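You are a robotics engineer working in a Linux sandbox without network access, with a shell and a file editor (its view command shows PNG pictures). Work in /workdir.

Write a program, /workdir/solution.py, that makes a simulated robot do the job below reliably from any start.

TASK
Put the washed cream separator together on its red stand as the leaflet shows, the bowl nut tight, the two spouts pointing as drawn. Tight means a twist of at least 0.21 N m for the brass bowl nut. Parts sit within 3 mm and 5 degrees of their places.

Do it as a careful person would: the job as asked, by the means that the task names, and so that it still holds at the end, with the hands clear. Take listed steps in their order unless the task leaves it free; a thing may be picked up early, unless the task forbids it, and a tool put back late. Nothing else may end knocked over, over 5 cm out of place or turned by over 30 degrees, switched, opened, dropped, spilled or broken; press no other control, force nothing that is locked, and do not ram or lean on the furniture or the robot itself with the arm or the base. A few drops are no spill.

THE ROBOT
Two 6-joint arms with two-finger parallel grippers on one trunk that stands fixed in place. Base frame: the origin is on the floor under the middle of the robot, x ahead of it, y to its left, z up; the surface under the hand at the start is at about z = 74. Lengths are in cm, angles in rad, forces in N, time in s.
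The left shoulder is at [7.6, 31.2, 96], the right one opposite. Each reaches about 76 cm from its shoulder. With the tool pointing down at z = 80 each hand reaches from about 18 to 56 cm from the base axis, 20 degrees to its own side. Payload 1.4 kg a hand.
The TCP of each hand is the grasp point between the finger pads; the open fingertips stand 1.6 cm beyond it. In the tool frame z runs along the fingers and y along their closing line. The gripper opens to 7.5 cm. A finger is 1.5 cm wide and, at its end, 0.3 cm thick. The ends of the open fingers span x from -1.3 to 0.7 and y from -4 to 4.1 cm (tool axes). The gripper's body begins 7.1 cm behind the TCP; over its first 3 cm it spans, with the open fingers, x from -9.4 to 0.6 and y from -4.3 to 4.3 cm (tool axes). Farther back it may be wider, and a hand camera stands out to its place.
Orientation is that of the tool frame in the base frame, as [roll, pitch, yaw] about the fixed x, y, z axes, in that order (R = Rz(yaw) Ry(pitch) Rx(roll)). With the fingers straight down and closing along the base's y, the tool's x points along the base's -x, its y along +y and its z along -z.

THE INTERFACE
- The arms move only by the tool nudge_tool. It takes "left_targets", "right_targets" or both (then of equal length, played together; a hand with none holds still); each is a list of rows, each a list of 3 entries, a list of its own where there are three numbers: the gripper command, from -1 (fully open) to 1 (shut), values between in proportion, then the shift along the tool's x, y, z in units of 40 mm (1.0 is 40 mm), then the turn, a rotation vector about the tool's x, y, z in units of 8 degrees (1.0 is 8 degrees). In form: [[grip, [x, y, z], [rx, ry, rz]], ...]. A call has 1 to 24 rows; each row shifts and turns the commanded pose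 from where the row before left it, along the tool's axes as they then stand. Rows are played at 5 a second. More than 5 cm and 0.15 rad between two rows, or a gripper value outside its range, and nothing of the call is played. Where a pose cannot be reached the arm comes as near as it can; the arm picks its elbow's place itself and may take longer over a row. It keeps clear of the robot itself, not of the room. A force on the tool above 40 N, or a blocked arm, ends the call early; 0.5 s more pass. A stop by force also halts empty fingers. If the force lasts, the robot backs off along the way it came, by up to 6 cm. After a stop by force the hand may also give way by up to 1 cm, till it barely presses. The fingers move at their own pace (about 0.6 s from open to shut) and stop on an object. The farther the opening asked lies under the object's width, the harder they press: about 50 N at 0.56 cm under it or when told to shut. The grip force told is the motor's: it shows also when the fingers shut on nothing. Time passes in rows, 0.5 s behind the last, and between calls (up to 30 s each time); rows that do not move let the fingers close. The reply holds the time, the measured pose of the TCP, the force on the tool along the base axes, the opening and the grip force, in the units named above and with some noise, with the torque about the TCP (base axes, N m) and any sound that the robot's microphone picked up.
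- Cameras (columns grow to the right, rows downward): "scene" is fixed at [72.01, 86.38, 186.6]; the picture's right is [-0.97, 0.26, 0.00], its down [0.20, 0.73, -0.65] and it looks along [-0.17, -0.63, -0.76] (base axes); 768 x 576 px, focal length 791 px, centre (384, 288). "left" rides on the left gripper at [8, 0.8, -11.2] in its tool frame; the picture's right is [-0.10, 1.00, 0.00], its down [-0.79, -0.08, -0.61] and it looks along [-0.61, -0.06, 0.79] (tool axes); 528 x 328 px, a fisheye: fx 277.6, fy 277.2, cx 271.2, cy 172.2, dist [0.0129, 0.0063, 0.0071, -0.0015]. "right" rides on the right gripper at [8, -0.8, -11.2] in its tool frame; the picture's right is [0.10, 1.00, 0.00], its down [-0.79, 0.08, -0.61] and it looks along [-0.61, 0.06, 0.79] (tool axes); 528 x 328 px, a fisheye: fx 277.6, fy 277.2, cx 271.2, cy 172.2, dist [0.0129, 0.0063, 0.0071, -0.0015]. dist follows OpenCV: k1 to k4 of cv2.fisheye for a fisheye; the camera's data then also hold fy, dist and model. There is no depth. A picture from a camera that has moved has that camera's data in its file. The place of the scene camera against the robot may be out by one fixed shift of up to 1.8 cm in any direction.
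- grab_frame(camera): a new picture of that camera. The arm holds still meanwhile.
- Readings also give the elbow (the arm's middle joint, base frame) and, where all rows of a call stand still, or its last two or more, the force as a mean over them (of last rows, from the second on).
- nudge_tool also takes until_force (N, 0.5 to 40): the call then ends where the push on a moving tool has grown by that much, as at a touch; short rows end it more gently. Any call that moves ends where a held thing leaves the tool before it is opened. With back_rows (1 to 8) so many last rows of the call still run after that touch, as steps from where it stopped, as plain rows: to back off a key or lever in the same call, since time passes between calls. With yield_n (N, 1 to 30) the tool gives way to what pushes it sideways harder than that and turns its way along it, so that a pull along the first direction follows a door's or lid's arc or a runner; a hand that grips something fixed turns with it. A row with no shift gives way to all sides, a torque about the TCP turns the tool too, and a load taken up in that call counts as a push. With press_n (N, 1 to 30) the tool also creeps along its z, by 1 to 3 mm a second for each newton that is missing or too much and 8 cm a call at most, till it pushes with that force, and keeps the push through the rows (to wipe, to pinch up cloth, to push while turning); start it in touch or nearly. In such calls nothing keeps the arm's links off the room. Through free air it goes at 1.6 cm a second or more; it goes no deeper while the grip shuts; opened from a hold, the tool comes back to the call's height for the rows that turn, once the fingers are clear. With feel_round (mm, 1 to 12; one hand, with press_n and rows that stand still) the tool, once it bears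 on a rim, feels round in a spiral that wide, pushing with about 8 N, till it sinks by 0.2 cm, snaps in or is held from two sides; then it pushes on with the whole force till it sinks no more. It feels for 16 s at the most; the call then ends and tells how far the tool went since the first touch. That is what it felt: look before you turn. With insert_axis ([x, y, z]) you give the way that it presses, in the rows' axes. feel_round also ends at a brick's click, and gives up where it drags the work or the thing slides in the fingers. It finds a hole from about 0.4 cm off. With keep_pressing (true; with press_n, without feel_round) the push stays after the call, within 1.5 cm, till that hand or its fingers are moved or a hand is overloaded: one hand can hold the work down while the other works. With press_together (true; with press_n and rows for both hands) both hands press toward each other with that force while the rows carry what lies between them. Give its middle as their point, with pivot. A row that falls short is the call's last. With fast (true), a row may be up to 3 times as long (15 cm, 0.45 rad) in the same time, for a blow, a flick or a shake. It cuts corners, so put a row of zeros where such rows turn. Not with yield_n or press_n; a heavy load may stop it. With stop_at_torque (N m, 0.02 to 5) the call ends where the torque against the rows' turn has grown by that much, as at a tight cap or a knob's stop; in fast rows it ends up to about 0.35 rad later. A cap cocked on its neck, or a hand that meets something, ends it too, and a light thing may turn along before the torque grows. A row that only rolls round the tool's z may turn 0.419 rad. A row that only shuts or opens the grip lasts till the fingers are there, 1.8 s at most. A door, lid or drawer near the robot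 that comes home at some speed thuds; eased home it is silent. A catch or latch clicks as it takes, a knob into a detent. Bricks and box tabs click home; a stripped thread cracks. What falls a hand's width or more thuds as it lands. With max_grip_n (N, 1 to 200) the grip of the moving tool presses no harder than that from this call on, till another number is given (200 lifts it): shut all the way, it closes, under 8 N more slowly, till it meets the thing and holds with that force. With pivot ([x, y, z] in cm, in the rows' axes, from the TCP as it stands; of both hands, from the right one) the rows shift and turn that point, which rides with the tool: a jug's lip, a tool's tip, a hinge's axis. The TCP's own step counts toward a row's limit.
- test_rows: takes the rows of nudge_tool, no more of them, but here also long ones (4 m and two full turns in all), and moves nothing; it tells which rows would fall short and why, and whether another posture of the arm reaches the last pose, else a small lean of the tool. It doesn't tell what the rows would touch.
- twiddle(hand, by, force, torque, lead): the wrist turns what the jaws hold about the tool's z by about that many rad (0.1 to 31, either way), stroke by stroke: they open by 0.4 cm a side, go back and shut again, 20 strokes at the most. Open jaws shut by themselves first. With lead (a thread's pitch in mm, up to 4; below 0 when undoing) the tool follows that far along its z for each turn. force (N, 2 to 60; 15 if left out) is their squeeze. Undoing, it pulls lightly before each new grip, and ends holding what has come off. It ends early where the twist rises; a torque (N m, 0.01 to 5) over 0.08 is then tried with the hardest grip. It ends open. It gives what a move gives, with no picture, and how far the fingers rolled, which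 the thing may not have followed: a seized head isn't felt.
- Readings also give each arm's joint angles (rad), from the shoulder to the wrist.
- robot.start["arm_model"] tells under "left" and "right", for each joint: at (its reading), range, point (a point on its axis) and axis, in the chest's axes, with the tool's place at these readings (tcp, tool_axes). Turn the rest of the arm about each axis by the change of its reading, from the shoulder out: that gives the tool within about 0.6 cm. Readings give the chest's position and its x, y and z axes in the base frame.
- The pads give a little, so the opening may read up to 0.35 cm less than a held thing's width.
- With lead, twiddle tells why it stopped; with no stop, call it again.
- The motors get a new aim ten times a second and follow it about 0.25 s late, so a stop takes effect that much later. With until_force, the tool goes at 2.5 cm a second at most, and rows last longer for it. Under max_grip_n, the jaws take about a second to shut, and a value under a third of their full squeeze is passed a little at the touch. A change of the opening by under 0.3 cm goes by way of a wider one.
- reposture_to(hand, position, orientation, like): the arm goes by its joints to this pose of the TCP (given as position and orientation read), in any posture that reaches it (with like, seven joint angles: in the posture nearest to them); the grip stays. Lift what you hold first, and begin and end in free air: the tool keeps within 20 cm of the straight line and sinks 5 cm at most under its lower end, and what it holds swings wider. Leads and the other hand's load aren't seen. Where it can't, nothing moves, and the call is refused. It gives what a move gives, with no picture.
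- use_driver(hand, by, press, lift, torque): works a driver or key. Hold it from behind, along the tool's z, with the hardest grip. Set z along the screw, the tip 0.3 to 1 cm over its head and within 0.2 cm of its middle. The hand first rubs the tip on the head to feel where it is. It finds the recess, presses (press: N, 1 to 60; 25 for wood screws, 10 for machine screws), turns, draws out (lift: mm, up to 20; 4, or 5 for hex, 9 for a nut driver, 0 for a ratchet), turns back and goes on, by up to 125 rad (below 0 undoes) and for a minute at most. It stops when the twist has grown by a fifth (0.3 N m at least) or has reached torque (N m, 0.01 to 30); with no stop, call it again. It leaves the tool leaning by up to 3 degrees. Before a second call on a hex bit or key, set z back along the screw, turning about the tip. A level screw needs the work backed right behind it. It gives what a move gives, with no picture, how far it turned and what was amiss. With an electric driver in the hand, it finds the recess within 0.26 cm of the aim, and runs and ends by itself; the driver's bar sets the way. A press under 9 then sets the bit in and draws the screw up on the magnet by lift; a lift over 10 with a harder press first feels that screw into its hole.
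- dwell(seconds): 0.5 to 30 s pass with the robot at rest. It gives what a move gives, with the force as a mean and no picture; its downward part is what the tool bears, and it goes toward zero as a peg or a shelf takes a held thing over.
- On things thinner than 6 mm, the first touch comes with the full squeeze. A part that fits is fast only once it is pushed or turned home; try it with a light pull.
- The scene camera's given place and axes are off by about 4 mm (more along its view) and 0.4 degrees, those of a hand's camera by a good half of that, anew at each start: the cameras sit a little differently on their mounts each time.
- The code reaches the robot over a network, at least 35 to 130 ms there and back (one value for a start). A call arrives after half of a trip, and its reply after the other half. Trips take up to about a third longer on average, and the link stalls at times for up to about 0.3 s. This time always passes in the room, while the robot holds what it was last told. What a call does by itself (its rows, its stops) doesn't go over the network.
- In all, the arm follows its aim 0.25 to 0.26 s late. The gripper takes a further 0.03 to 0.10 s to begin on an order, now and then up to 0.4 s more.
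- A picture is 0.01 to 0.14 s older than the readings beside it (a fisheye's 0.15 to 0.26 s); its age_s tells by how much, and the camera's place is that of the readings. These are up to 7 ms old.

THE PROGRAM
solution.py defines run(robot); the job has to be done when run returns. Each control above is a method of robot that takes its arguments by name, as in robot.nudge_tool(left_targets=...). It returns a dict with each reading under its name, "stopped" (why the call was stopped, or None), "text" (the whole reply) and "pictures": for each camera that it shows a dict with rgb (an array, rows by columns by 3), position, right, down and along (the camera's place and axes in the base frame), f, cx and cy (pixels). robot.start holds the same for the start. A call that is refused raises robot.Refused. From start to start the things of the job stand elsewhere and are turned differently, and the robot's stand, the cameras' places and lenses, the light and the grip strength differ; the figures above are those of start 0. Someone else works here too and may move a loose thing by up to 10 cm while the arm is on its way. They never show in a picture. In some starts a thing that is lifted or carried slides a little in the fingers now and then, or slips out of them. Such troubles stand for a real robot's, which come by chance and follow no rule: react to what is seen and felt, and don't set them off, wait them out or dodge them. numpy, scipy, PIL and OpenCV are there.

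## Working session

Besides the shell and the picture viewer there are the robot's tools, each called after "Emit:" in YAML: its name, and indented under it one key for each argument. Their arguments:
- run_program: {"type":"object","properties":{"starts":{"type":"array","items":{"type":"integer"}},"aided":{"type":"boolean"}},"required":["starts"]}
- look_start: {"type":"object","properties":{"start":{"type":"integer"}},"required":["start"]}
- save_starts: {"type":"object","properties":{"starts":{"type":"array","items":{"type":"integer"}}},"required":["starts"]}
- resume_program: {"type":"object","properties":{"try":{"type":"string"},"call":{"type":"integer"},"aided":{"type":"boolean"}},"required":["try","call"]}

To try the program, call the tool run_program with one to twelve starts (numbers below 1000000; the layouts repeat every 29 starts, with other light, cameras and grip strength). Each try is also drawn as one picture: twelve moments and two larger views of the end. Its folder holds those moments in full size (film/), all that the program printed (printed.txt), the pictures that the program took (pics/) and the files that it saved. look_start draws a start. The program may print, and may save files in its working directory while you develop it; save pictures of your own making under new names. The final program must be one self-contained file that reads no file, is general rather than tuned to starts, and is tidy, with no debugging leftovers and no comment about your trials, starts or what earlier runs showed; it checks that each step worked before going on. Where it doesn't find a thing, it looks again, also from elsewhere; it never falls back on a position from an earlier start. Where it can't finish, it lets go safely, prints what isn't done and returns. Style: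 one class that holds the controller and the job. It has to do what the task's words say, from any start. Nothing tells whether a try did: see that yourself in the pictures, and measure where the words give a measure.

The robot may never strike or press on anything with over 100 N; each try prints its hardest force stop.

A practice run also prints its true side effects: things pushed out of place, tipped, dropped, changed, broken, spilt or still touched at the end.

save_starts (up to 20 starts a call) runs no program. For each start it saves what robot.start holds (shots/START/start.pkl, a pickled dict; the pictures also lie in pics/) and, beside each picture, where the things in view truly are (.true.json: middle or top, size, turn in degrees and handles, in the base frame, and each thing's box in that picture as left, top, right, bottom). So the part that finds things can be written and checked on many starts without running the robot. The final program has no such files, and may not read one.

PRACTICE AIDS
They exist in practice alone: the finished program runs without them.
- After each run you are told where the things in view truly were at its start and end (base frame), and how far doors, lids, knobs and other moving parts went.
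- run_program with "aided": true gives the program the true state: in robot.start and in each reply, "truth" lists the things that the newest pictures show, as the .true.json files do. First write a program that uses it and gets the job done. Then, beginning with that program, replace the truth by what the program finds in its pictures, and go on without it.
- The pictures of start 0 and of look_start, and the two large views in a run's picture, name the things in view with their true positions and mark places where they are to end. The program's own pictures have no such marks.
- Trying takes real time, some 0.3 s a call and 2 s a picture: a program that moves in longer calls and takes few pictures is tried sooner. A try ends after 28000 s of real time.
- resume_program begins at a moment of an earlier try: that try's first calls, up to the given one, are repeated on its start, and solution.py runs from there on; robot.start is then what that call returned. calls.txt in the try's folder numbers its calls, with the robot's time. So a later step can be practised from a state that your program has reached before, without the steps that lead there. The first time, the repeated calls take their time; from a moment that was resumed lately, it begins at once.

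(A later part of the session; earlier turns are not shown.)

Emit:
run_program:
  starts: [192,193,194,195,196,197,198,199,200,201,202,203]

```text
start 192: the program ran to its end; ended at 1108 s after 654 calls; force stops 0; side effects: none; picture: runs/041_start192/film.png
truly, at the start (base frame, cm): bowl base middle [57.7, -36.1, 78.4], turned -136.0 degrees; black sealing ring middle [33.3, -29.5, 75.6], turned -128.0 degrees; disc holder middle [54.8, -46.9, 76.3], turned 150.0 degrees; silver disc middle [56.3, 0.1, 77.7], turned -131.0 degrees; silver disc middle [50.8, -6.2, 77.7], turned -131.0 degrees; silver disc middle [39.8, -18.9, 77.7], turned -131.0 degrees; silver disc middle [62.6, -5.4, 77.7], turned -131.0 degrees; silver disc middle [57.1, -11.7, 77.7], turned -131.0 degrees; silver disc middle [51.6, -18.1, 77.7], turned -131.0 degrees; brass disc middle [45.3, -12.6, 78.2], turned -131.0 degrees; bowl hood middle [66.9, -41.1, 77.0], turned -59.0 degrees; white milk spout middle [78.9, -34.4, 77.3], turned 138.0 degrees; yellow cream spout middle [18.1, -49.7, 76.0], turned -52.0 degrees; blue float chamber middle [42.7, -60.3, 75.8], turned -77.0 degrees; orange float middle [27.2, -39.4, 75.0], turned -66.0 degrees; milk tank middle [29.0, -72.1, 78.2], turned -135.0 degrees
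truly, at the end (base frame, cm): bowl base middle [43.1, -39.0, 86.2], turned 180.0 degrees; black sealing ring middle [43.2, -38.9, 82.8], turned -140.0 degrees; bowl hood middle [43.1, -39.0, 86.1], turned -100.0 degrees; white milk spout middle [45.0, -36.9, 84.3], turned 48.0 degrees; yellow cream spout middle [41.1, -41.0, 89.0], turned -135.0 degrees; blue float chamber middle [43.1, -39.0, 92.2], turned -71.0 degrees; orange float middle [43.3, -39.0, 92.4], turned -11.0 degrees; milk tank middle [43.1, -39.0, 97.6], turned -91.0 degrees; black tank stopper middle [43.2, -38.9, 99.1], turned -145.0 degrees; brass bowl nut middle [43.1, -39.0, 89.7], turned -17.0 degrees; blue cold pack middle [12.4, -75.3, 74.8], turned -51.0 degrees; ring rest middle [33.3, -29.5, 74.7], turned -128.0 degrees; white mailer left inner wall middle [-3.0, -75.9, 74.1], turned to 0.0 degrees (shut 90.0, open 0.0); white mailer left wall top middle [-5.9, -78.7, 74.1], turned to 0.0 degrees (shut 90.0, open 0.0); green sample flask middle [12.2, -89.0, 74.9], turned -127.0 degrees
truly, parts that move: white mailer left inner wall turns from 90 (shut) to 0 (open) degrees: 0 at the start, 0 to 0 on the way, 0 at the end; white mailer left wall top turns from 90 (shut) to 0 (open) degrees: 0 at the start, 0 to 0 on the way, 0 at the end; white mailer left outer wall turns from 90 (shut) to 0 (open) degrees: -0 at the start, -0 to -0 on the way, -0 at the end; white mailer left lid wing turns from 90 (shut) to 0 (open) degrees: 0 at the start, 0 to 0 on the way, 0 at the end; white mailer left back ear turns from 90 (shut) to 0 (open) degrees: 0 at the start, 0 to 0 on the way, 0 at the end
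The cream separator is put together.

start 193: the program ran to its end; ended at 1168 s after 732 calls; force stops 0; side effects: none; picture: runs/041_start193/film.png
truly, at the start (base frame, cm): bowl base middle [73.4, 29.1, 78.4], turned -1.0 degrees; black sealing ring middle [39.0, 3.3, 75.6], turned -74.0 degrees; disc holder middle [34.6, -6.6, 76.3], turned -74.0 degrees; silver disc middle [37.3, 40.6, 77.7], turned -90.0 degrees; silver disc middle [37.3, 32.2, 77.7], turned -90.0 degrees; silver disc middle [37.3, 15.4, 77.7], turned -90.0 degrees; silver disc middle [45.7, 40.6, 77.7], turned -90.0 degrees; silver disc middle [45.7, 32.2, 77.7], turned -90.0 degrees; silver disc middle [45.7, 23.8, 77.7], turned -90.0 degrees; brass disc middle [37.3, 23.8, 78.2], turned -90.0 degrees; bowl hood middle [64.4, 12.1, 77.0], turned -46.0 degrees; white milk spout middle [58.6, 36.8, 77.3], turned 89.0 degrees; yellow cream spout middle [39.8, -29.9, 76.0], turned -41.0 degrees; blue float chamber middle [67.7, -13.1, 75.8], turned -164.0 degrees; orange float middle [45.8, -12.4, 75.0], turned 92.0 degrees; milk tank middle [74.2, -32.9, 78.2], turned -6.0 degrees
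truly, at the end (base frame, cm): white milk spout middle [52.9, 5.7, 84.3], turned 91.0 degrees; yellow cream spout middle [53.0, 0.1, 89.0], turned -90.0 degrees; blue float chamber middle [53.1, 2.9, 92.2], turned -158.0 degrees; milk tank middle [53.2, 2.9, 97.6], turned 52.0 degrees; black tank stopper middle [53.2, 2.8, 99.1], turned -100.0 degrees; white mailer left front ear middle [37.0, -65.4, 74.1], turned to -0.0 degrees (shut 90.0, open 0.0); white mailer left inner wall middle [46.5, -55.8, 74.1], turned to 0.0 degrees (shut 90.0, open 0.0); white mailer left wall top middle [46.5, -59.8, 74.1], turned to 0.0 degrees (shut 90.0, open 0.0); white mailer front wall middle [36.8, -77.0, 74.1], turned to -0.0 degrees (shut 90.0, open 0.0); white mailer left outer wall middle [46.5, -63.9, 74.1], turned to -0.0 degrees (shut 90.0, open 0.0); wooden linen tray middle [50.0, 64.0, 75.7], turned -90.0 degrees; peg board middle [41.5, 28.0, 76.5], turned -90.0 degrees; white mailer middle [46.5, -77.0, 74.1], turned -90.0 degrees
truly, parts that move: white mailer left front ear turns from 90 (shut) to 0 (open) degrees: -0 at the start, -0 to -0 on the way, -0 at the end; white mailer left inner wall turns from 90 (shut) to 0 (open) degrees: 0 at the start, 0 to 0 on the way, 0 at the end; white mailer left wall top turns from 90 (shut) to 0 (open) degrees: 0 at the start, 0 to 0 on the way, 0 at the end; white mailer front wall turns from 90 (shut) to 0 (open) degrees: -0 at the start, -0 to -0 on the way, -0 at the end; white mailer left outer wall turns from 90 (shut) to 0 (open) degrees: -0 at the start, -0 to -0 on the way, -0 at the end; white mailer left lid wing turns from 90 (shut) to 0 (open) degrees: 0 at the start, 0 to 0 on the way, 0 at the end; white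 mailer left back ear turns from 90 (shut) to 0 (open) degrees: 0 at the start, 0 to 0 on the way, 0 at the end; white mailer tuck flap turns from 90 (shut) to 0 (open) degrees: -0 at the start, -0 to -0 on the way, -0 at the end
The cream separator is put together.

start 194: the program ran to its end; ended at 1201 s after 741 calls; force stops 0; side effects: none; picture: runs/041_start194/film.png
truly, at the start (base frame, cm): bowl base middle [52.8, 16.1, 78.4], turned -102.0 degrees; black sealing ring middle [30.7, -1.0, 75.6], turned -98.0 degrees; disc holder middle [45.4, -17.7, 76.3], turned -9.0 degrees; silver disc middle [32.7, 41.0, 77.7], turned -90.0 degrees; silver disc middle [32.7, 32.6, 77.7], turned -90.0 degrees; silver disc middle [32.8, 15.8, 77.7], turned -90.0 degrees; silver disc middle [41.1, 41.0, 77.7], turned -90.0 degrees; silver disc middle [41.1, 32.6, 77.7], turned -90.0 degrees; silver disc middle [41.1, 24.2, 77.7], turned -90.0 degrees; brass disc middle [32.7, 24.2, 78.2], turned -90.0 degrees; bowl hood middle [65.0, 9.7, 77.0], turned 56.0 degrees; white milk spout middle [57.7, 31.0, 77.3], turned 83.0 degrees; yellow cream spout middle [35.0, -38.3, 76.0], turned 116.0 degrees; blue float chamber middle [61.4, -11.2, 75.8], turned 162.0 degrees; orange float middle [58.0, 0.6, 75.0], turned 84.0 degrees; milk tank middle [77.8, -32.7, 78.2], turned -44.0 degrees
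truly, at the end (base frame, cm): white milk spout middle [48.0, 5.9, 84.3], turned 90.0 degrees; yellow cream spout middle [48.0, 0.2, 89.0], turned -90.0 degrees; blue float chamber middle [48.1, 3.0, 92.2], turned 175.0 degrees; milk tank middle [48.1, 2.9, 97.6], turned -38.0 degrees; black tank stopper middle [48.2, 2.8, 99.1], turned -105.0 degrees; white mailer left front ear middle [32.0, -65.4, 74.1], turned to -0.0 degrees (shut 90.0, open 0.0); white mailer left inner wall middle [41.5, -55.8, 74.1], turned to 0.0 degrees (shut 90.0, open 0.0); white mailer left wall top middle [41.5, -59.8, 74.1], turned to 0.0 degrees (shut 90.0, open 0.0); white mailer left outer wall middle [41.5, -63.9, 74.1], turned to -0.0 degrees (shut 90.0, open 0.0); white mailer front wall middle [31.8, -77.0, 74.1], turned to -0.0 degrees (shut 90.0, open 0.0); wooden linen tray middle [45.0, 64.0, 75.7], turned -90.0 degrees; peg board middle [36.9, 28.4, 76.5], turned -90.0 degrees; white mailer middle [41.5, -77.0, 74.1], turned -90.0 degrees; blue cold pack middle [52.0, -44.5, 74.8], turned -6.0 degrees; white mailer left back ear middle [51.0, -65.4, 74.1], turned to 0.0 degrees (shut 90.0, open 0.0)
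truly, parts that move: white mailer left front ear turns from 90 (shut) to 0 (open) degrees: -0 at the start, -0 to -0 on the way, -0 at the end; white mailer left inner wall turns from 90 (shut) to 0 (open) degrees: 0 at the start, 0 to 0 on the way, 0 at the end; white mailer left outer wall turns from 90 (shut) to 0 (open) degrees: -0 at the start, -0 to -0 on the way, -0 at the end; white mailer front wall turns from 90 (shut) to 0 (open) degrees: -0 at the start, -0 to -0 on the way, -0 at the end; white mailer left wall top turns from 90 (shut) to 0 (open) degrees: 0 at the start, 0 to 0 on the way, 0 at the end; white mailer left back ear turns from 90 (shut) to 0 (open) degrees: 0 at the start, 0 to 0 on the way, 0 at the end; white mailer left lid wing turns from 90 (shut) to 0 (open) degrees: 0 at the start, 0 to 0 on the way, 0 at the end
The cream separator is put together.

start 195: the program ran to its end; ended at 1390 s after 824 calls; force stops 0; side effects: none; picture: runs/041_start195/film.png
truly, at the start (base frame, cm): bowl base middle [68.5, 24.9, 78.4], turned -81.0 degrees; black sealing ring middle [37.0, 6.6, 75.6], turned -69.0 degrees; disc holder middle [34.7, -8.0, 76.3], turned -129.0 degrees; silver disc middle [34.7, 45.7, 77.7], turned -88.0 degrees; silver disc middle [35.0, 37.3, 77.7], turned -88.0 degrees; silver disc middle [35.7, 20.5, 77.7], turned -88.0 degrees; silver disc middle [43.1, 46.1, 77.7], turned -88.0 degrees; silver disc middle [43.4, 37.7, 77.7], turned -88.0 degrees; silver disc middle [43.8, 29.3, 77.7], turned -88.0 degrees; brass disc middle [35.4, 28.9, 78.2], turned -88.0 degrees; bowl hood middle [70.0, 4.5, 77.0], turned -75.0 degrees; white milk spout middle [60.1, 41.7, 77.3], turned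 -152.0 degrees; yellow cream spout middle [40.4, -34.2, 76.0], turned -90.0 degrees; blue float chamber middle [65.1, -8.5, 75.8], turned 0.0 degrees; orange float middle [59.4, 19.3, 75.0], turned 165.0 degrees; milk tank middle [58.7, -24.8, 78.2], turned -93.0 degrees
truly, at the end (base frame, cm): white milk spout middle [53.1, 10.9, 84.3], turned 90.0 degrees; yellow cream spout middle [53.0, 5.3, 89.0], turned -91.0 degrees; blue float chamber middle [53.0, 8.2, 92.2], turned 63.0 degrees; milk tank middle [53.1, 8.1, 97.6], turned -39.0 degrees; black tank stopper middle [53.0, 8.1, 99.1], turned -102.0 degrees; white mailer left front ear middle [37.0, -60.4, 74.1], turned to -0.0 degrees (shut 90.0, open 0.0); white mailer front wall middle [36.9, -72.0, 74.1], turned to -0.0 degrees (shut 90.0, open 0.0); white mailer left wall top middle [46.5, -54.8, 74.1], turned to 0.0 degrees (shut 90.0, open 0.0); white mailer left inner wall middle [46.5, -50.8, 74.1], turned to 0.0 degrees (shut 90.0, open 0.0); white mailer left outer wall middle [46.5, -58.9, 74.1], turned to -0.0 degrees (shut 90.0, open 0.0); peg board middle [39.4, 33.3, 76.5], turned -88.0 degrees; white mailer middle [46.5, -72.0, 74.1], turned -90.0 degrees; white mailer right front ear middle [37.0, -83.7, 74.1], turned to -0.0 degrees (shut 90.0, open 0.0); wooden linen tray middle [50.0, 69.0, 75.7], turned -90.0 degrees
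truly, parts that move: white mailer left front ear turns from 90 (shut) to 0 (open) degrees: -0 at the start, -0 to -0 on the way, -0 at the end; white mailer front wall turns from 90 (shut) to 0 (open) degrees: -0 at the start, -0 to -0 on the way, -0 at the end; white mailer left wall top turns from 90 (shut) to 0 (open) degrees: 0 at the start, 0 to 0 on the way, 0 at the end; white mailer left inner wall turns from 90 (shut) to 0 (open) degrees: 0 at the start, 0 to 0 on the way, 0 at the end; white mailer left outer wall turns from 90 (shut) to 0 (open) degrees: -0 at the start, -0 to -0 on the way, -0 at the end; white mailer left back ear turns from 90 (shut) to 0 (open) degrees: 0 at the start, 0 to 0 on the way, 0 at the end; white mailer left lid wing turns from 90 (shut) to 0 (open) degrees: 0 at the start, 0 to 0 on the way, 0 at the end; white mailer right front ear turns from 90 (shut) to 0 (open) degrees: -0 at the start, -0 to -0 on the way, -0 at the end
The cream separator is put together.

start 196: the program ran to its end; ended at 1398 s after 865 calls; force stops 0; side effects: none; picture: runs/041_start196/film.png
truly, at the start (base frame, cm): bowl base middle [64.7, -11.1, 78.4], turned 97.0 degrees; black sealing ring middle [30.2, -12.0, 75.6], turned -83.0 degrees; disc holder middle [41.6, -22.6, 76.3], turned -87.0 degrees; silver disc middle [30.0, 30.2, 77.7], turned -83.0 degrees; silver disc middle [31.0, 21.8, 77.7], turned -83.0 degrees; silver disc middle [33.0, 5.2, 77.7], turned -83.0 degrees; silver disc middle [38.3, 31.2, 77.7], turned -83.0 degrees; silver disc middle [39.3, 22.9, 77.7], turned -83.0 degrees; silver disc middle [40.3, 14.5, 77.7], turned -83.0 degrees; brass disc middle [32.0, 13.5, 78.2], turned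 -83.0 degrees; bowl hood middle [56.4, 10.8, 77.0], turned 98.0 degrees; white milk spout middle [59.0, 23.4, 77.3], turned -9.0 degrees; yellow cream spout middle [46.6, -41.8, 76.0], turned -174.0 degrees; blue float chamber middle [59.2, -23.3, 75.8], turned -91.0 degrees; orange float middle [31.4, -23.6, 75.0], turned 107.0 degrees; milk tank middle [68.6, -39.9, 78.2], turned -89.0 degrees
truly, at the end (base frame, cm): white milk spout middle [48.1, -4.3, 84.3], turned 88.0 degrees; yellow cream spout middle [48.0, -9.8, 89.0], turned -91.0 degrees; blue float chamber middle [48.0, -6.9, 92.2], turned -72.0 degrees; orange float middle [48.2, -7.0, 92.4], turned 127.0 degrees; wooden linen tray middle [45.0, 54.0, 75.7], turned -90.0 degrees; white mailer left front ear middle [32.0, -75.4, 74.1], turned to -0.0 degrees (shut 90.0, open 0.0); white mailer left inner wall middle [41.5, -65.8, 74.1], turned to 0.0 degrees (shut 90.0, open 0.0); white mailer left wall top middle [41.5, -69.8, 74.1], turned to 0.0 degrees (shut 90.0, open 0.0); white mailer left outer wall middle [41.5, -73.9, 74.1], turned to -0.0 degrees (shut 90.0, open 0.0); blue cold pack middle [52.0, -54.5, 74.8], turned -6.0 degrees
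truly, parts that move: white mailer left front ear turns from 90 (shut) to 0 (open) degrees: -0 at the start, -0 to -0 on the way, -0 at the end; white mailer left inner wall turns from 90 (shut) to 0 (open) degrees: 0 at the start, 0 to 0 on the way, 0 at the end; white mailer left wall top turns from 90 (shut) to 0 (open) degrees: 0 at the start, 0 to 0 on the way, 0 at the end; white mailer left outer wall turns from 90 (shut) to 0 (open) degrees: -0 at the start, -0 to -0 on the way, -0 at the end; white mailer front wall turns from 90 (shut) to 0 (open) degrees: -0 at the start, -0 to -0 on the way, -0 at the end; white mailer left back ear turns from 90 (shut) to 0 (open) degrees: 0 at the start, 0 to 0 on the way, 0 at the end; white mailer left lid wing turns from 90 (shut) to 0 (open) degrees: 0 at the start, 0 to 0 on the way, 0 at the end; white mailer lid turns from 90 (shut) to 0 (open) degrees: -0 at the start, -0 to -0 on the way, -0 at the end
Trying again: the fingers missed the white spout.
Trying again: the fingers missed the white spout.
The cream separator is put together.

start 197: the program ran to its end; ended at 1198 s after 674 calls; force stops 0; side effects: none; picture: runs/041_start197/film.png
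truly, at the start (base frame, cm): bowl base middle [49.2, 10.1, 78.4], turned 75.0 degrees; black sealing ring middle [32.4, 0.0, 75.6], turned -98.0 degrees; disc holder middle [58.4, -7.4, 76.3], turned 59.0 degrees; silver disc middle [30.5, 34.9, 77.7], turned -88.0 degrees; silver disc middle [30.8, 26.5, 77.7], turned -88.0 degrees; silver disc middle [31.4, 9.7, 77.7], turned -88.0 degrees; silver disc middle [38.9, 35.1, 77.7], turned -88.0 degrees; silver disc middle [39.2, 26.7, 77.7], turned -88.0 degrees; silver disc middle [39.5, 18.4, 77.7], turned -88.0 degrees; brass disc middle [31.1, 18.1, 78.2], turned -88.0 degrees; bowl hood middle [60.1, 10.9, 77.0], turned 74.0 degrees; white milk spout middle [56.5, 28.4, 77.3], turned 77.0 degrees; yellow cream spout middle [38.2, -31.1, 76.0], turned -100.0 degrees; blue float chamber middle [58.0, -19.2, 75.8], turned -92.0 degrees; orange float middle [42.5, -14.3, 75.0], turned 33.0 degrees; milk tank middle [76.5, -32.8, 78.2], turned -160.0 degrees
truly, at the end (base frame, cm): white milk spout middle [48.0, 0.9, 84.3], turned 90.0 degrees; yellow cream spout middle [48.0, -4.8, 89.0], turned -90.0 degrees; blue float chamber middle [48.1, -2.1, 92.2], turned -67.0 degrees; milk tank middle [48.0, -2.2, 97.6], turned -155.0 degrees; black tank stopper middle [48.0, -2.1, 99.1], turned -72.0 degrees; white mailer left front ear middle [32.0, -70.4, 74.1], turned to -0.0 degrees (shut 90.0, open 0.0); white mailer left inner wall middle [41.5, -60.8, 74.1], turned to 0.0 degrees (shut 90.0, open 0.0); white mailer left wall top middle [41.5, -64.8, 74.1], turned to 0.0 degrees (shut 90.0, open 0.0); wooden linen tray middle [45.0, 59.0, 75.7], turned -90.0 degrees; white mailer left outer wall middle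 [41.5, -68.9, 74.1], turned to -0.0 degrees (shut 90.0, open 0.0); white mailer front wall middle [31.9, -82.0, 74.1], turned to -0.0 degrees (shut 90.0, open 0.0); blue cold pack middle [52.0, -49.5, 74.8], turned -6.0 degrees; peg board middle [35.1, 22.4, 76.5], turned -88.0 degrees; white mailer middle [41.5, -82.0, 74.1], turned -90.0 degrees
truly, parts that move: white mailer left front ear turns from 90 (shut) to 0 (open) degrees: -0 at the start, -0 to -0 on the way, -0 at the end; white mailer left inner wall turns from 90 (shut) to 0 (open) degrees: 0 at the start, 0 to 0 on the way, 0 at the end; white mailer left outer wall turns from 90 (shut) to 0 (open) degrees: -0 at the start, -0 to -0 on the way, -0 at the end; white mailer left wall top turns from 90 (shut) to 0 (open) degrees: 0 at the start, 0 to 0 on the way, 0 at the end; white mailer front wall turns from 90 (shut) to 0 (open) degrees: -0 at the start, -0 to -0 on the way, -0 at the end
The cream separator is put together.

start 198: the program ran to its end; ended at 1301 s after 863 calls; force stops 0; side effects: none; picture: runs/041_start198/film.png
truly, at the start (base frame, cm): bowl base middle [58.4, 20.8, 78.4], turned 94.0 degrees; black sealing ring middle [39.9, 4.3, 75.6], turned -83.0 degrees; disc holder middle [43.3, -6.2, 76.3], turned 43.0 degrees; silver disc middle [37.6, 40.5, 77.7], turned -87.0 degrees; silver disc middle [38.1, 32.1, 77.7], turned -87.0 degrees; silver disc middle [39.0, 15.3, 77.7], turned -87.0 degrees; silver disc middle [46.0, 40.9, 77.7], turned -87.0 degrees; silver disc middle [46.4, 32.5, 77.7], turned -87.0 degrees; silver disc middle [46.9, 24.1, 77.7], turned -87.0 degrees; brass disc middle [38.5, 23.7, 78.2], turned -87.0 degrees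; bowl hood middle [68.6, 16.3, 77.0], turned 109.0 degrees; white milk spout middle [70.4, 36.8, 77.3], turned 36.0 degrees; yellow cream spout middle [50.1, -20.5, 76.0], turned -13.0 degrees; blue float chamber middle [67.8, -2.0, 75.8], turned 89.0 degrees; orange float middle [31.0, -8.5, 75.0], turned 110.0 degrees; milk tank middle [74.0, -31.0, 78.2], turned 6.0 degrees
truly, at the end (base frame, cm): white milk spout middle [53.0, 5.7, 84.3], turned 91.0 degrees; yellow cream spout middle [53.0, 0.0, 89.0], turned -90.0 degrees; blue float chamber middle [53.0, 2.9, 92.2], turned 116.0 degrees; milk tank middle [53.0, 3.0, 97.6], turned 29.0 degrees; black tank stopper middle [52.9, 3.1, 99.1], turned -96.0 degrees; white mailer left front ear middle [37.0, -65.4, 74.1], turned to -0.0 degrees (shut 90.0, open 0.0); white mailer left inner wall middle [46.5, -55.8, 74.1], turned to 0.0 degrees (shut 90.0, open 0.0); white mailer left wall top middle [46.5, -59.8, 74.1], turned to 0.0 degrees (shut 90.0, open 0.0); white mailer front wall middle [36.8, -77.0, 74.1], turned to -0.0 degrees (shut 90.0, open 0.0); white mailer left outer wall middle [46.5, -63.9, 74.1], turned to -0.0 degrees (shut 90.0, open 0.0); peg board middle [42.5, 28.1, 76.5], turned -87.0 degrees; wooden linen tray middle [50.0, 64.0, 75.7], turned -90.0 degrees
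truly, parts that move: white mailer left front ear turns from 90 (shut) to 0 (open) degrees: -0 at the start, -0 to -0 on the way, -0 at the end; white mailer left inner wall turns from 90 (shut) to 0 (open) degrees: 0 at the start, 0 to 0 on the way, 0 at the end; white mailer left wall top turns from 90 (shut) to 0 (open) degrees: 0 at the start, 0 to 0 on the way, 0 at the end; white mailer front wall turns from 90 (shut) to 0 (open) degrees: -0 at the start, -0 to -0 on the way, -0 at the end; white mailer left outer wall turns from 90 (shut) to 0 (open) degrees: -0 at the start, -0 to -0 on the way, -0 at the end; white mailer left lid wing turns from 90 (shut) to 0 (open) degrees: 0 at the start, 0 to 0 on the way, 0 at the end; white mailer left back ear turns from 90 (shut) to 0 (open) degrees: 0 at the start, 0 to 0 on the way, 0 at the end
The cream separator is put together.

start 199: the program ran to its end; ended at 1418 s after 850 calls; force stops 0; side effects: none; picture: runs/041_start199/film.png
truly, at the start (base frame, cm): bowl base middle [57.7, 4.7, 78.4], turned 32.0 degrees; black sealing ring middle [31.0, 0.2, 75.6], turned -86.0 degrees; disc holder middle [38.2, -10.6, 76.3], turned 125.0 degrees; silver disc middle [33.4, 35.7, 77.7], turned -95.0 degrees; silver disc middle [32.7, 27.4, 77.7], turned -95.0 degrees; silver disc middle [31.4, 10.6, 77.7], turned -95.0 degrees; silver disc middle [41.8, 35.1, 77.7], turned -95.0 degrees; silver disc middle [41.1, 26.7, 77.7], turned -95.0 degrees; silver disc middle [40.4, 18.3, 77.7], turned -95.0 degrees; brass disc middle [32.1, 19.0, 78.2], turned -95.0 degrees; bowl hood middle [60.7, 15.5, 77.0], turned 84.0 degrees; white milk spout middle [58.0, 31.8, 77.3], turned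 -116.0 degrees; yellow cream spout middle [36.8, -29.8, 76.0], turned 29.0 degrees; blue float chamber middle [61.3, -13.4, 75.8], turned 176.0 degrees; orange float middle [67.7, 2.5, 75.0], turned 93.0 degrees; milk tank middle [59.5, -31.8, 78.2], turned -81.0 degrees
truly, at the end (base frame, cm): white milk spout middle [48.0, 0.8, 84.3], turned 92.0 degrees; yellow cream spout middle [48.1, -4.9, 89.0], turned -89.0 degrees; blue float chamber middle [48.0, -2.0, 92.2], turned -138.0 degrees; milk tank middle [48.1, -1.9, 97.6], turned -61.0 degrees; black tank stopper middle [48.1, -2.0, 99.1], turned -94.0 degrees; white mailer left front ear middle [32.0, -70.4, 74.1], turned to -0.0 degrees (shut 90.0, open 0.0); white mailer left inner wall middle [41.5, -60.8, 74.1], turned to 0.0 degrees (shut 90.0, open 0.0); white mailer left wall top middle [41.5, -64.8, 74.1], turned to 0.0 degrees (shut 90.0, open 0.0); wooden linen tray middle [45.0, 59.0, 75.7], turned -90.0 degrees; white mailer left outer wall middle [41.5, -68.9, 74.1], turned to -0.0 degrees (shut 90.0, open 0.0); white mailer front wall middle [31.8, -82.0, 74.1], turned to -0.0 degrees (shut 90.0, open 0.0); blue cold pack middle [52.0, -49.5, 74.8], turned -6.0 degrees; peg board middle [36.6, 22.8, 76.5], turned -95.0 degrees
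truly, parts that move: white mailer left front ear turns from 90 (shut) to 0 (open) degrees: -0 at the start, -0 to -0 on the way, -0 at the end; white mailer left inner wall turns from 90 (shut) to 0 (open) degrees: 0 at the start, 0 to 0 on the way, 0 at the end; white mailer left wall top turns from 90 (shut) to 0 (open) degrees: 0 at the start, 0 to 0 on the way, 0 at the end; white mailer left outer wall turns from 90 (shut) to 0 (open) degrees: -0 at the start, -0 to -0 on the way, -0 at the end; white mailer front wall turns from 90 (shut) to 0 (open) degrees: -0 at the start, -0 to -0 on the way, -0 at the end; white mailer left lid wing turns from 90 (shut) to 0 (open) degrees: 0 at the start, 0 to 0 on the way, 0 at the end; white mailer left back ear turns from 90 (shut) to 0 (open) degrees: 0 at the start, 0 to 0 on the way, 0 at the end; white mailer lid turns from 90 (shut) to 0 (open) degrees: -0 at the start, -0 to -0 on the way, -0 at the end
Not sitting right: chamber.

start 200: the program ran to its end; ended at 1144 s after 706 calls; force stops 0; side effects: none; picture: runs/041_start200/film.png
truly, at the start (base frame, cm): bowl base middle [51.7, -46.8, 78.4], turned -5.0 degrees; black sealing ring middle [27.1, -22.3, 75.6], turned -131.0 degrees; disc holder middle [20.4, -28.3, 76.3], turned -143.0 degrees; silver disc middle [53.6, 3.0, 77.7], turned -134.0 degrees; silver disc middle [47.8, -3.1, 77.7], turned -134.0 degrees; silver disc middle [36.2, -15.2, 77.7], turned -134.0 degrees; silver disc middle [59.7, -2.8, 77.7], turned -134.0 degrees; silver disc middle [53.9, -8.9, 77.7], turned -134.0 degrees; silver disc middle [48.1, -14.9, 77.7], turned -134.0 degrees; brass disc middle [42.0, -9.1, 78.2], turned -134.0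 degrees; bowl hood middle [60.3, -38.4, 77.0], turned -134.0 degrees; white milk spout middle [65.4, -20.6, 77.3], turned -20.0 degrees; yellow cream spout middle [16.4, -48.0, 76.0], turned -172.0 degrees; blue float chamber middle [37.6, -55.4, 75.8], turned -21.0 degrees; orange float middle [26.0, -36.2, 75.0], turned -38.0 degrees; milk tank middle [28.4, -73.7, 78.2], turned -134.0 degrees
truly, at the end (base frame, cm): bowl base middle [39.6, -35.3, 86.2], turned 3.0 degrees; black sealing ring middle [39.6, -35.2, 82.8], turned 137.0 degrees; bowl hood middle [39.6, -35.3, 86.1], turned -154.0 degrees; white milk spout middle [41.5, -33.2, 84.3], turned 46.0 degrees; yellow cream spout middle [37.5, -37.3, 89.0], turned -136.0 degrees; blue float chamber middle [39.6, -35.2, 92.2], turned 10.0 degrees; orange float middle [39.8, -35.3, 92.4], turned 32.0 degrees; milk tank middle [39.7, -35.2, 97.6], turned -84.0 degrees; black tank stopper middle [39.7, -35.3, 99.1], turned -144.0 degrees; brass bowl nut middle [39.6, -35.3, 89.7], turned -102.0 degrees; blue cold pack middle [8.8, -71.8, 74.8], turned -51.0 degrees; white mailer left inner wall middle [-6.6, -72.3, 74.1], turned to 0.0 degrees (shut 90.0, open 0.0); green sample flask middle [8.7, -85.5, 74.9], turned -127.0 degrees; white mailer left wall top middle [-9.4, -75.2, 74.1], turned to 0.0 degrees (shut 90.0, open 0.0); ring rest middle [27.3, -22.2, 74.7], turned -132.0 degrees
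truly, parts that move: white mailer left inner wall turns from 90 (shut) to 0 (open) degrees: 0 at the start, 0 to 0 on the way, 0 at the end; white mailer left wall top turns from 90 (shut) to 0 (open) degrees: 0 at the start, 0 to 0 on the way, 0 at the end; white mailer left outer wall turns from 90 (shut) to 0 (open) degrees: -0 at the start, -0 to -0 on the way, -0 at the end; white mailer left lid wing turns from 90 (shut) to 0 (open) degrees: 0 at the start, 0 to 0 on the way, 0 at the end; white mailer tuck flap turns from 90 (shut) to 0 (open) degrees: -0 at the start, -0 to -0 on the way, -0 at the end
Trying again: the nut is not where it was.
The cream separator is put together.

start 201: the program ran to its end; ended at 1324 s after 765 calls; force stops 0; side effects: none; picture: runs/041_start201/film.png
truly, at the start (base frame, cm): bowl base middle [64.0, 11.0, 78.4], turned 77.0 degrees; black sealing ring middle [30.5, 9.1, 75.6], turned -81.0 degrees; disc holder middle [34.2, -7.1, 76.3], turned 138.0 degrees; silver disc middle [31.4, 45.8, 77.7], turned -87.0 degrees; silver disc middle [31.8, 37.4, 77.7], turned -87.0 degrees; silver disc middle [32.7, 20.6, 77.7], turned -87.0 degrees; silver disc middle [39.8, 46.2, 77.7], turned -87.0 degrees; silver disc middle [40.2, 37.8, 77.7], turned -87.0 degrees; silver disc middle [40.6, 29.4, 77.7], turned -87.0 degrees; brass disc middle [32.2, 29.0, 78.2], turned -87.0 degrees; bowl hood middle [61.4, 20.6, 77.0], turned -8.0 degrees; white milk spout middle [70.0, 36.5, 77.3], turned -177.0 degrees; yellow cream spout middle [34.7, -33.6, 76.0], turned -121.0 degrees; blue float chamber middle [64.2, -2.1, 75.8], turned -87.0 degrees; orange float middle [42.5, -8.5, 75.0], turned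 -175.0 degrees; milk tank middle [62.0, -25.0, 78.2], turned -91.0 degrees
truly, at the end (base frame, cm): white milk spout middle [48.0, 10.8, 84.3], turned 92.0 degrees; yellow cream spout middle [48.2, 5.1, 89.0], turned -90.0 degrees; blue float chamber middle [48.3, 8.0, 92.2], turned -81.0 degrees; milk tank middle [48.3, 8.1, 97.6], turned -32.0 degrees; black tank stopper middle [48.3, 8.0, 99.1], turned -92.0 degrees; white mailer left front ear middle [32.0, -60.4, 74.1], turned to -0.0 degrees (shut 90.0, open 0.0); white mailer front wall middle [31.9, -72.0, 74.1], turned to -0.0 degrees (shut 90.0, open 0.0); white mailer left wall top middle [41.5, -54.8, 74.1], turned to 0.0 degrees (shut 90.0, open 0.0); white mailer left inner wall middle [41.5, -50.8, 74.1], turned to 0.0 degrees (shut 90.0, open 0.0); white mailer left outer wall middle [41.5, -58.9, 74.1], turned to -0.0 degrees (shut 90.0, open 0.0); peg board middle [36.2, 33.4, 76.5], turned -87.0 degrees; white mailer middle [41.5, -72.0, 74.1], turned -90.0 degrees; wooden linen tray middle [45.0, 69.0, 75.7], turned -90.0 degrees; white mailer right front ear middle [32.0, -83.7, 74.1], turned to -0.0 degrees (shut 90.0, open 0.0); white mailer left back ear middle [51.0, -60.4, 74.1], turned to 0.0 degrees (shut 90.0, open 0.0); blue cold pack middle [52.0, -39.5, 74.8], turned -6.0 degrees
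truly, parts that move: white mailer left inner wall turns from 90 (shut) to 0 (open) degrees: 0 at the start, 0 to 0 on the way, 0 at the end; white mailer left wall top turns from 90 (shut) to 0 (open) degrees: 0 at the start, 0 to 0 on the way, 0 at the end; white mailer left front ear turns from 90 (shut) to 0 (open) degrees: -0 at the start, -0 to -0 on the way, -0 at the end; white mailer left outer wall turns from 90 (shut) to 0 (open) degrees: -0 at the start, -0 to -0 on the way, -0 at the end; white mailer front wall turns from 90 (shut) to 0 (open) degrees: -0 at the start, -0 to -0 on the way, -0 at the end; white mailer left back ear turns from 90 (shut) to 0 (open) degrees: 0 at the start, 0 to 0 on the way, 0 at the end; white mailer right front ear turns from 90 (shut) to 0 (open) degrees: -0 at the start, -0 to -0 on the way, -0 at the end; white mailer left lid wing turns from 90 (shut) to 0 (open) degrees: 0 at the start, 0 to 0 on the way, 0 at the end
Trying again: the holder has slipped out of the fingers.
Trying again: the silver disc is not where it was.
Trying again: the nut is not where it was.
The cream separator is put together.

start 202: the program ran to its end; ended at 1436 s after 904 calls; force stops 0; side effects: none; picture: runs/041_start202/film.png
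truly, at the start (base frame, cm): bowl base middle [69.0, 13.9, 78.4], turned -60.0 degrees; black sealing ring middle [41.6, 3.3, 75.6], turned -96.0 degrees; disc holder middle [38.3, -6.5, 76.3], turned 71.0 degrees; silver disc middle [41.5, 39.2, 77.7], turned -89.0 degrees; silver disc middle [41.7, 30.8, 77.7], turned -89.0 degrees; silver disc middle [42.1, 14.0, 77.7], turned -89.0 degrees; silver disc middle [49.9, 39.4, 77.7], turned -89.0 degrees; silver disc middle [50.1, 31.0, 77.7], turned -89.0 degrees; silver disc middle [50.3, 22.6, 77.7], turned -89.0 degrees; brass disc middle [41.9, 22.4, 78.2], turned -89.0 degrees; bowl hood middle [70.4, 0.2, 77.0], turned 8.0 degrees; white milk spout middle [72.6, 32.9, 77.3], turned -116.0 degrees; yellow cream spout middle [49.8, -26.0, 76.0], turned -172.0 degrees; blue float chamber middle [70.8, -12.9, 75.8], turned -65.0 degrees; orange float middle [52.6, -9.7, 75.0], turned 138.0 degrees; milk tank middle [80.4, -36.2, 78.2], turned 48.0 degrees
truly, at the end (base frame, cm): white milk spout middle [57.9, 5.9, 84.3], turned 90.0 degrees; yellow cream spout middle [58.1, 0.2, 89.0], turned -89.0 degrees; blue float chamber middle [58.1, 3.0, 92.2], turned -33.0 degrees; milk tank middle [58.1, 2.9, 97.6], turned 49.0 degrees; black tank stopper middle [58.1, 2.9, 99.1], turned -94.0 degrees; white mailer left front ear middle [42.0, -65.4, 74.1], turned to -0.0 degrees (shut 90.0, open 0.0); white mailer front wall middle [41.9, -77.0, 74.1], turned to -0.0 degrees (shut 90.0, open 0.0); white mailer left inner wall middle [51.5, -55.8, 74.1], turned to 0.0 degrees (shut 90.0, open 0.0); white mailer left wall top middle [51.5, -59.8, 74.1], turned to 0.0 degrees (shut 90.0, open 0.0); white mailer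 left outer wall middle [51.5, -63.9, 74.1], turned to -0.0 degrees (shut 90.0, open 0.0)
truly, parts that move: white mailer left front ear turns from 90 (shut) to 0 (open) degrees: -0 at the start, -0 to -0 on the way, -0 at the end; white mailer front wall turns from 90 (shut) to 0 (open) degrees: -0 at the start, -0 to -0 on the way, -0 at the end; white mailer left inner wall turns from 90 (shut) to 0 (open) degrees: 0 at the start, 0 to 0 on the way, 0 at the end; white mailer left wall top turns from 90 (shut) to 0 (open) degrees: 0 at the start, 0 to 0 on the way, 0 at the end; white mailer left outer wall turns from 90 (shut) to 0 (open) degrees: -0 at the start, -0 to -0 on the way, -0 at the end; white mailer left lid wing turns from 90 (shut) to 0 (open) degrees: 0 at the start, 0 to 0 on the way, 0 at the end; white mailer left back ear turns from 90 (shut) to 0 (open) degrees: 0 at the start, 0 to 0 on the way, 0 at the end
The cream separator is put together.

start 203: the program ran to its end; ended at 1350 s after 823 calls; force stops 0; side effects: none; picture: runs/041_start203/film.png
truly, at the start (base frame, cm): bowl base middle [60.8, -3.6, 78.4], turned -39.0 degrees; black sealing ring middle [37.8, 6.0, 75.6], turned -128.0 degrees; disc holder middle [23.9, -1.3, 76.3], turned -116.0 degrees; silver disc middle [62.1, 31.7, 77.7], turned -137.0 degrees; silver disc middle [55.9, 26.0, 77.7], turned -137.0 degrees; silver disc middle [43.7, 14.5, 77.7], turned -137.0 degrees; silver disc middle [67.8, 25.6, 77.7], turned -137.0 degrees; silver disc middle [61.7, 19.8, 77.7], turned -137.0 degrees; silver disc middle [55.6, 14.1, 77.7], turned -137.0 degrees; brass disc middle [49.8, 20.2, 78.2], turned -137.0 degrees; bowl hood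 middle [66.2, -15.7, 77.0], turned -55.0 degrees; white milk spout middle [76.1, 5.9, 77.3], turned 99.0 degrees; yellow cream spout middle [27.4, -15.3, 76.0], turned 51.0 degrees; blue float chamber middle [51.4, -24.9, 75.8], turned 50.0 degrees; orange float middle [34.2, -36.3, 75.0], turned 149.0 degrees; milk tank middle [38.1, -53.7, 78.2], turned -45.0 degrees
truly, at the end (base frame, cm): white milk spout middle [48.6, -5.1, 84.3], turned 45.0 degrees; yellow cream spout middle [44.7, -9.1, 89.0], turned -134.0 degrees; blue float chamber middle [46.7, -7.0, 92.2], turned 70.0 degrees; milk tank middle [46.8, -7.1, 97.6], turned 25.0 degrees; black tank stopper middle [46.8, -7.0, 99.1], turned -115.0 degrees; brass bowl nut middle [46.7, -7.1, 89.7], turned -41.0 degrees; green sample flask middle [15.8, -57.2, 74.9], turned -127.0 degrees; blue cold pack middle [15.9, -43.5, 74.8], turned -51.0 degrees; white mailer left lid wing middle [6.8, -64.8, 74.1], turned to 0.0 degrees (shut 90.0, open 0.0); white mailer left back ear middle [0.5, -57.5, 74.1], turned to 0.0 degrees (shut 90.0, open 0.0); white mailer left inner wall middle [0.5, -44.0, 74.1], turned to 0.0 degrees (shut 90.0, open 0.0); white mailer left wall top middle [-2.3, -46.9, 74.1], turned to 0.0 degrees (shut 90.0, open 0.0); white mailer left outer wall middle [-5.2, -49.8, 74.1], turned to -0.0 degrees (shut 90.0, open 0.0); white mailer lid middle [-1.0, -72.6, 74.1], turned to -0.0 degrees (shut 90.0, open 0.0); white mailer tuck flap middle [5.5, -79.0, 74.1], turned to -0.0 degrees (shut 90.0, open 0.0); white mailer back wall middle [-7.7, -65.9, 74.1], turned to -0.0 degrees (shut 90.0, open 0.0)
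truly, parts that move: white mailer left lid wing turns from 90 (shut) to 0 (open) degrees: 0 at the start, 0 to 0 on the way, 0 at the end; white mailer left back ear turns from 90 (shut) to 0 (open) degrees: 0 at the start, 0 to 0 on the way, 0 at the end; white mailer lid turns from 90 (shut) to 0 (open) degrees: -0 at the start, -0 to -0 on the way, -0 at the end; white mailer tuck flap turns from 90 (shut) to 0 (open) degrees: -0 at the start, -0 to -0 on the way, -0 at the end; white mailer back wall turns from 90 (shut) to 0 (open) degrees: -0 at the start, -0 to -0 on the way, -0 at the end; white mailer left inner wall turns from 90 (shut) to 0 (open) degrees: 0 at the start, 0 to 0 on the way, 0 at the end; white mailer left outer wall turns from 90 (shut) to 0 (open) degrees: -0 at the start, -0 to -0 on the way, -0 at the end; white mailer left front ear turns from 90 (shut) to 0 (open) degrees: -0 at the start, -0 to -0 on the way, -0 at the end
Trying again: the nut is not where it was.
Trying again: the white spout has slipped out of the fingers.
Trying again: the tank has slipped out of the fingers.
The cream separator is put together.
```

View /workdir/runs/041_start196/film.png

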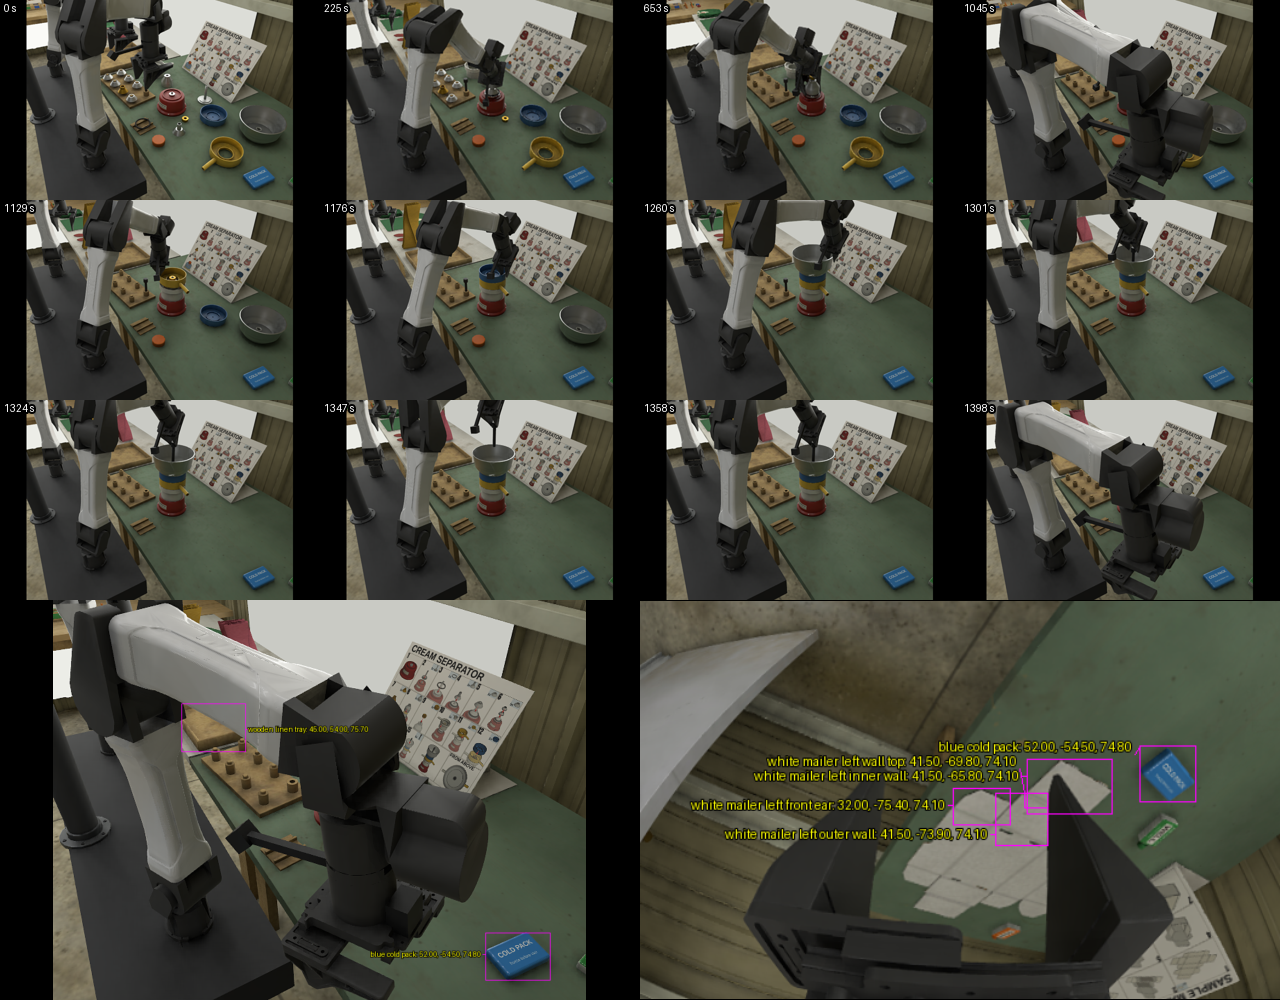

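```bash
cd /workdir; cat dev/hid.py; ls runs/041_start196 runs/041_start196/film; ls runs/041_start196/pics | tail -12; tail -15 runs/041_start196/calls.txt | cut -c1-200; for d in runs/041_*; do echo $d $(stat -c %y $d/calls.txt | cut -c12-19) $(stat -c %y $d/pics/$(ls $d/pics | head -1) | cut -c12-19); done; nproc
```

```text
from lib import *
def stand_of(n):
    import re
    return np.array({13:(58,8),14:(53,-12),15:(53,3),16:(53,-2),17:(53,3),18:(43.1,-38.9),19:(53,3),20:(48,3),21:(53,8),22:(48,-7),23:(48,-2),24:(53,3)}.get(n%29) or json.load(open('stands.json'))[str(n%29)])
def visits(d):
    n=int(d.split('start')[1]); s=np.r_[stand_of(n),86]; V=[]; last=None
    for f in sorted(glob.glob(d+'/pics/*_[lr]*.json'),key=lambda f:int(os.path.basename(f).split('_')[0])):
        if 'true' in f: continue
        j=json.load(open(f)); p=np.array(j['position']); a=np.array(j['along']); hand=f.split('_')[-1]
        near=level_gap(p+13.5*a,s)<(7.5 if p[2]>95 else 14) and norm(p-s)<36
        if near:
            if last!=hand: V.append([])
            V[-1].append((f,j))
        last=hand if near else None
    return s,V
def crop(f,j,c,r=5.5,S=150):
    v=Record(pose=picture_pose(j),fisheye=j['dist'],focal=np.array([j['f'],j['fy']]),centre=np.array([j['cx'],j['cy']]))
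    u=project(v,c[None])[0]; k=S/(2*r*j['f']/norm(c-v.pose[:3,3]))
    im=cv2.imread(f[:-4]+'png'); im=(255*(im/255.)**.7).astype(np.uint8)
    return cv2.warpAffine(im,np.array([[k,0,S/2-k*u[0]],[0,k,S/2-k*u[1]]]),(S,S),flags=cv2.INTER_CUBIC)
if __name__=='__main__':
  rows=[]
  for d in sorted(glob.glob(f'../runs/{sys.argv[1]}_*')):
    s,V=visits(d); num=lambda v:int(os.path.basename(v[-1][0]).split('_')[0]); N=[num(v) for v in V]; g=int(np.argmax(np.diff(N)))+1
    print(d,len(V),g,N)
    if len(V)<g+5: continue
    def orange(v):
        im=crop(*v[-1],np.r_[s[:2],93],3).astype(int); return ((im[...,2]>1.35*im[...,1])&(im[...,1]>1.15*im[...,0])).mean()
    fl=max(V[g+3:g+8],key=orange)
    def brass(v):
        im=crop(*v[-1],np.r_[s[:2],87],2).astype(int); return ((im[...,2]>1.5*im[...,0])&(im[...,1]>1.3*im[...,0])).mean()
    br=max(V[8:g-2],key=brass)
    r=[crop(*V[1][-1],np.r_[s[:2],83]),crop(*br[-1],np.r_[s[:2],86]),crop(*V[g][-1],np.r_[s[:2],86.5]),crop(*fl[-1],np.r_[s[:2],92],6.5)]
    cv2.putText(r[0],d[-3:],(2,14),0,.5,(0,255,255)); rows.append(np.hstack(r))
  if len(rows)%2: rows.append(0*rows[0])
  cv2.imwrite('../v/hid.png',np.vstack([np.hstack(rows[i:i+2]) for i in range(0,len(rows),2)]))
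runs/041_start196:
calls.txt
film
film.png
pics
printed.txt
solution.py

runs/041_start196/film:
00_0s.png
01_225s.png
02_653s.png
03_1045s.png
04_1129s.png
05_1176s.png
06_1260s.png
07_1301s.png
08_1324s.png
09_1347s.png
10_1358s.png
11_1398s.png
905_scene.json
905_scene.png
908_scene.json
908_scene.png
910_right.json
910_right.png
912_right.json
912_right.png
914_right.json
914_right.png
916_right.json
916_right.png
851 1367.6 s grab_frame
852 1367.7 s grab_frame
853 1369.9 s nudge_tool
854 1375.3 s nudge_tool
855 1375.4 s grab_frame
856 1381.0 s nudge_tool
857 1381.0 s grab_frame
858 1385.0 s nudge_tool
859 1385.0 s grab_frame
860 1387.2 s nudge_tool
861 1387.3 s grab_frame
862 1391.5 s nudge_tool
863 1391.5 s grab_frame
864 1397.2 s nudge_tool
865 1398.0 s nudge_tool
runs/041_start192 00:00:00 00:00:00
runs/041_start193 00:00:00 00:00:00
runs/041_start194 00:00:00 00:00:00
runs/041_start195 00:00:00 00:00:00
runs/041_start196 00:00:00 00:00:00
runs/041_start197 00:00:00 00:00:00
runs/041_start198 00:00:00 00:00:00
runs/041_start199 00:00:00 00:00:00
runs/041_start200 00:00:00 00:00:00
runs/041_start201 00:00:00 00:00:00
runs/041_start202 00:00:00 00:00:00
runs/041_start203 00:00:00 00:00:00
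2
```

```bash
cd /workdir/dev; echo '{"25":[48,-2],"26":[39.6,-35.3],"27":[48,8],"28":[58,3],"0":[46.7,-7.1]}' > stands.json; python hid.py 041; python - <<'E'
import cv2,glob,os,numpy as np
f=sorted(glob.glob('/workdir/runs/041_start196/pics/*.png'),key=lambda f:int(os.path.basename(f).split('_')[0]))[-9:]
ims=[]
for x in f:
    im=cv2.imread(x)
    if 'scene' in x: im=im[60:388,200:728]
    cv2.putText(im,os.path.basename(x),(2,14),0,.5,(0,255,255)); ims.append(im)
cv2.imwrite('/workdir/v/e196.png',np.vstack([np.hstack(ims[i:i+3]) for i in (0,3,6)]))
E
```

```text
../runs/041_start192 20 14 [68, 103, 126, 154, 184, 211, 236, 263, 293, 318, 342, 364, 373, 384, 498, 529, 566, 602, 623, 695]
../runs/041_start193 18 12 [57, 89, 117, 145, 173, 201, 229, 260, 289, 336, 363, 373, 539, 606, 653, 684, 713, 773]
../runs/041_start194 20 14 [43, 87, 130, 158, 192, 226, 259, 290, 317, 350, 374, 400, 428, 439, 597, 625, 659, 698, 723, 781]
../runs/041_start195 21 13 [55, 91, 126, 155, 185, 215, 243, 270, 301, 326, 355, 387, 399, 578, 611, 654, 702, 722, 765, 826, 862]
../runs/041_start196 21 14 [64, 100, 127, 161, 190, 222, 255, 286, 319, 347, 378, 404, 412, 424, 607, 647, 689, 720, 759, 781, 904]
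../runs/041_start197 17 12 [52, 123, 155, 191, 219, 253, 283, 318, 347, 379, 406, 417, 526, 554, 586, 642, 711]
../runs/041_start198 17 11 [118, 146, 177, 208, 239, 276, 311, 338, 366, 398, 411, 622, 655, 709, 753, 783, 901]
../runs/041_start199 19 12 [62, 129, 157, 185, 218, 255, 281, 311, 337, 366, 390, 402, 567, 604, 624, 657, 690, 768, 871]
../runs/041_start200 22 16 [17, 22, 54, 89, 116, 151, 183, 214, 243, 277, 304, 335, 363, 386, 393, 407, 526, 553, 627, 656, 683, 748]
../runs/041_start201 19 13 [60, 103, 155, 185, 216, 252, 279, 308, 337, 366, 393, 420, 430, 610, 642, 677, 713, 741, 803]
../runs/041_start202 21 13 [57, 89, 121, 157, 194, 228, 259, 291, 323, 348, 378, 405, 417, 612, 644, 676, 713, 748, 780, 856, 918]
../runs/041_start203 21 14 [71, 131, 158, 194, 221, 254, 290, 318, 344, 366, 395, 424, 433, 447, 602, 659, 696, 720, 749, 859, 871]
```

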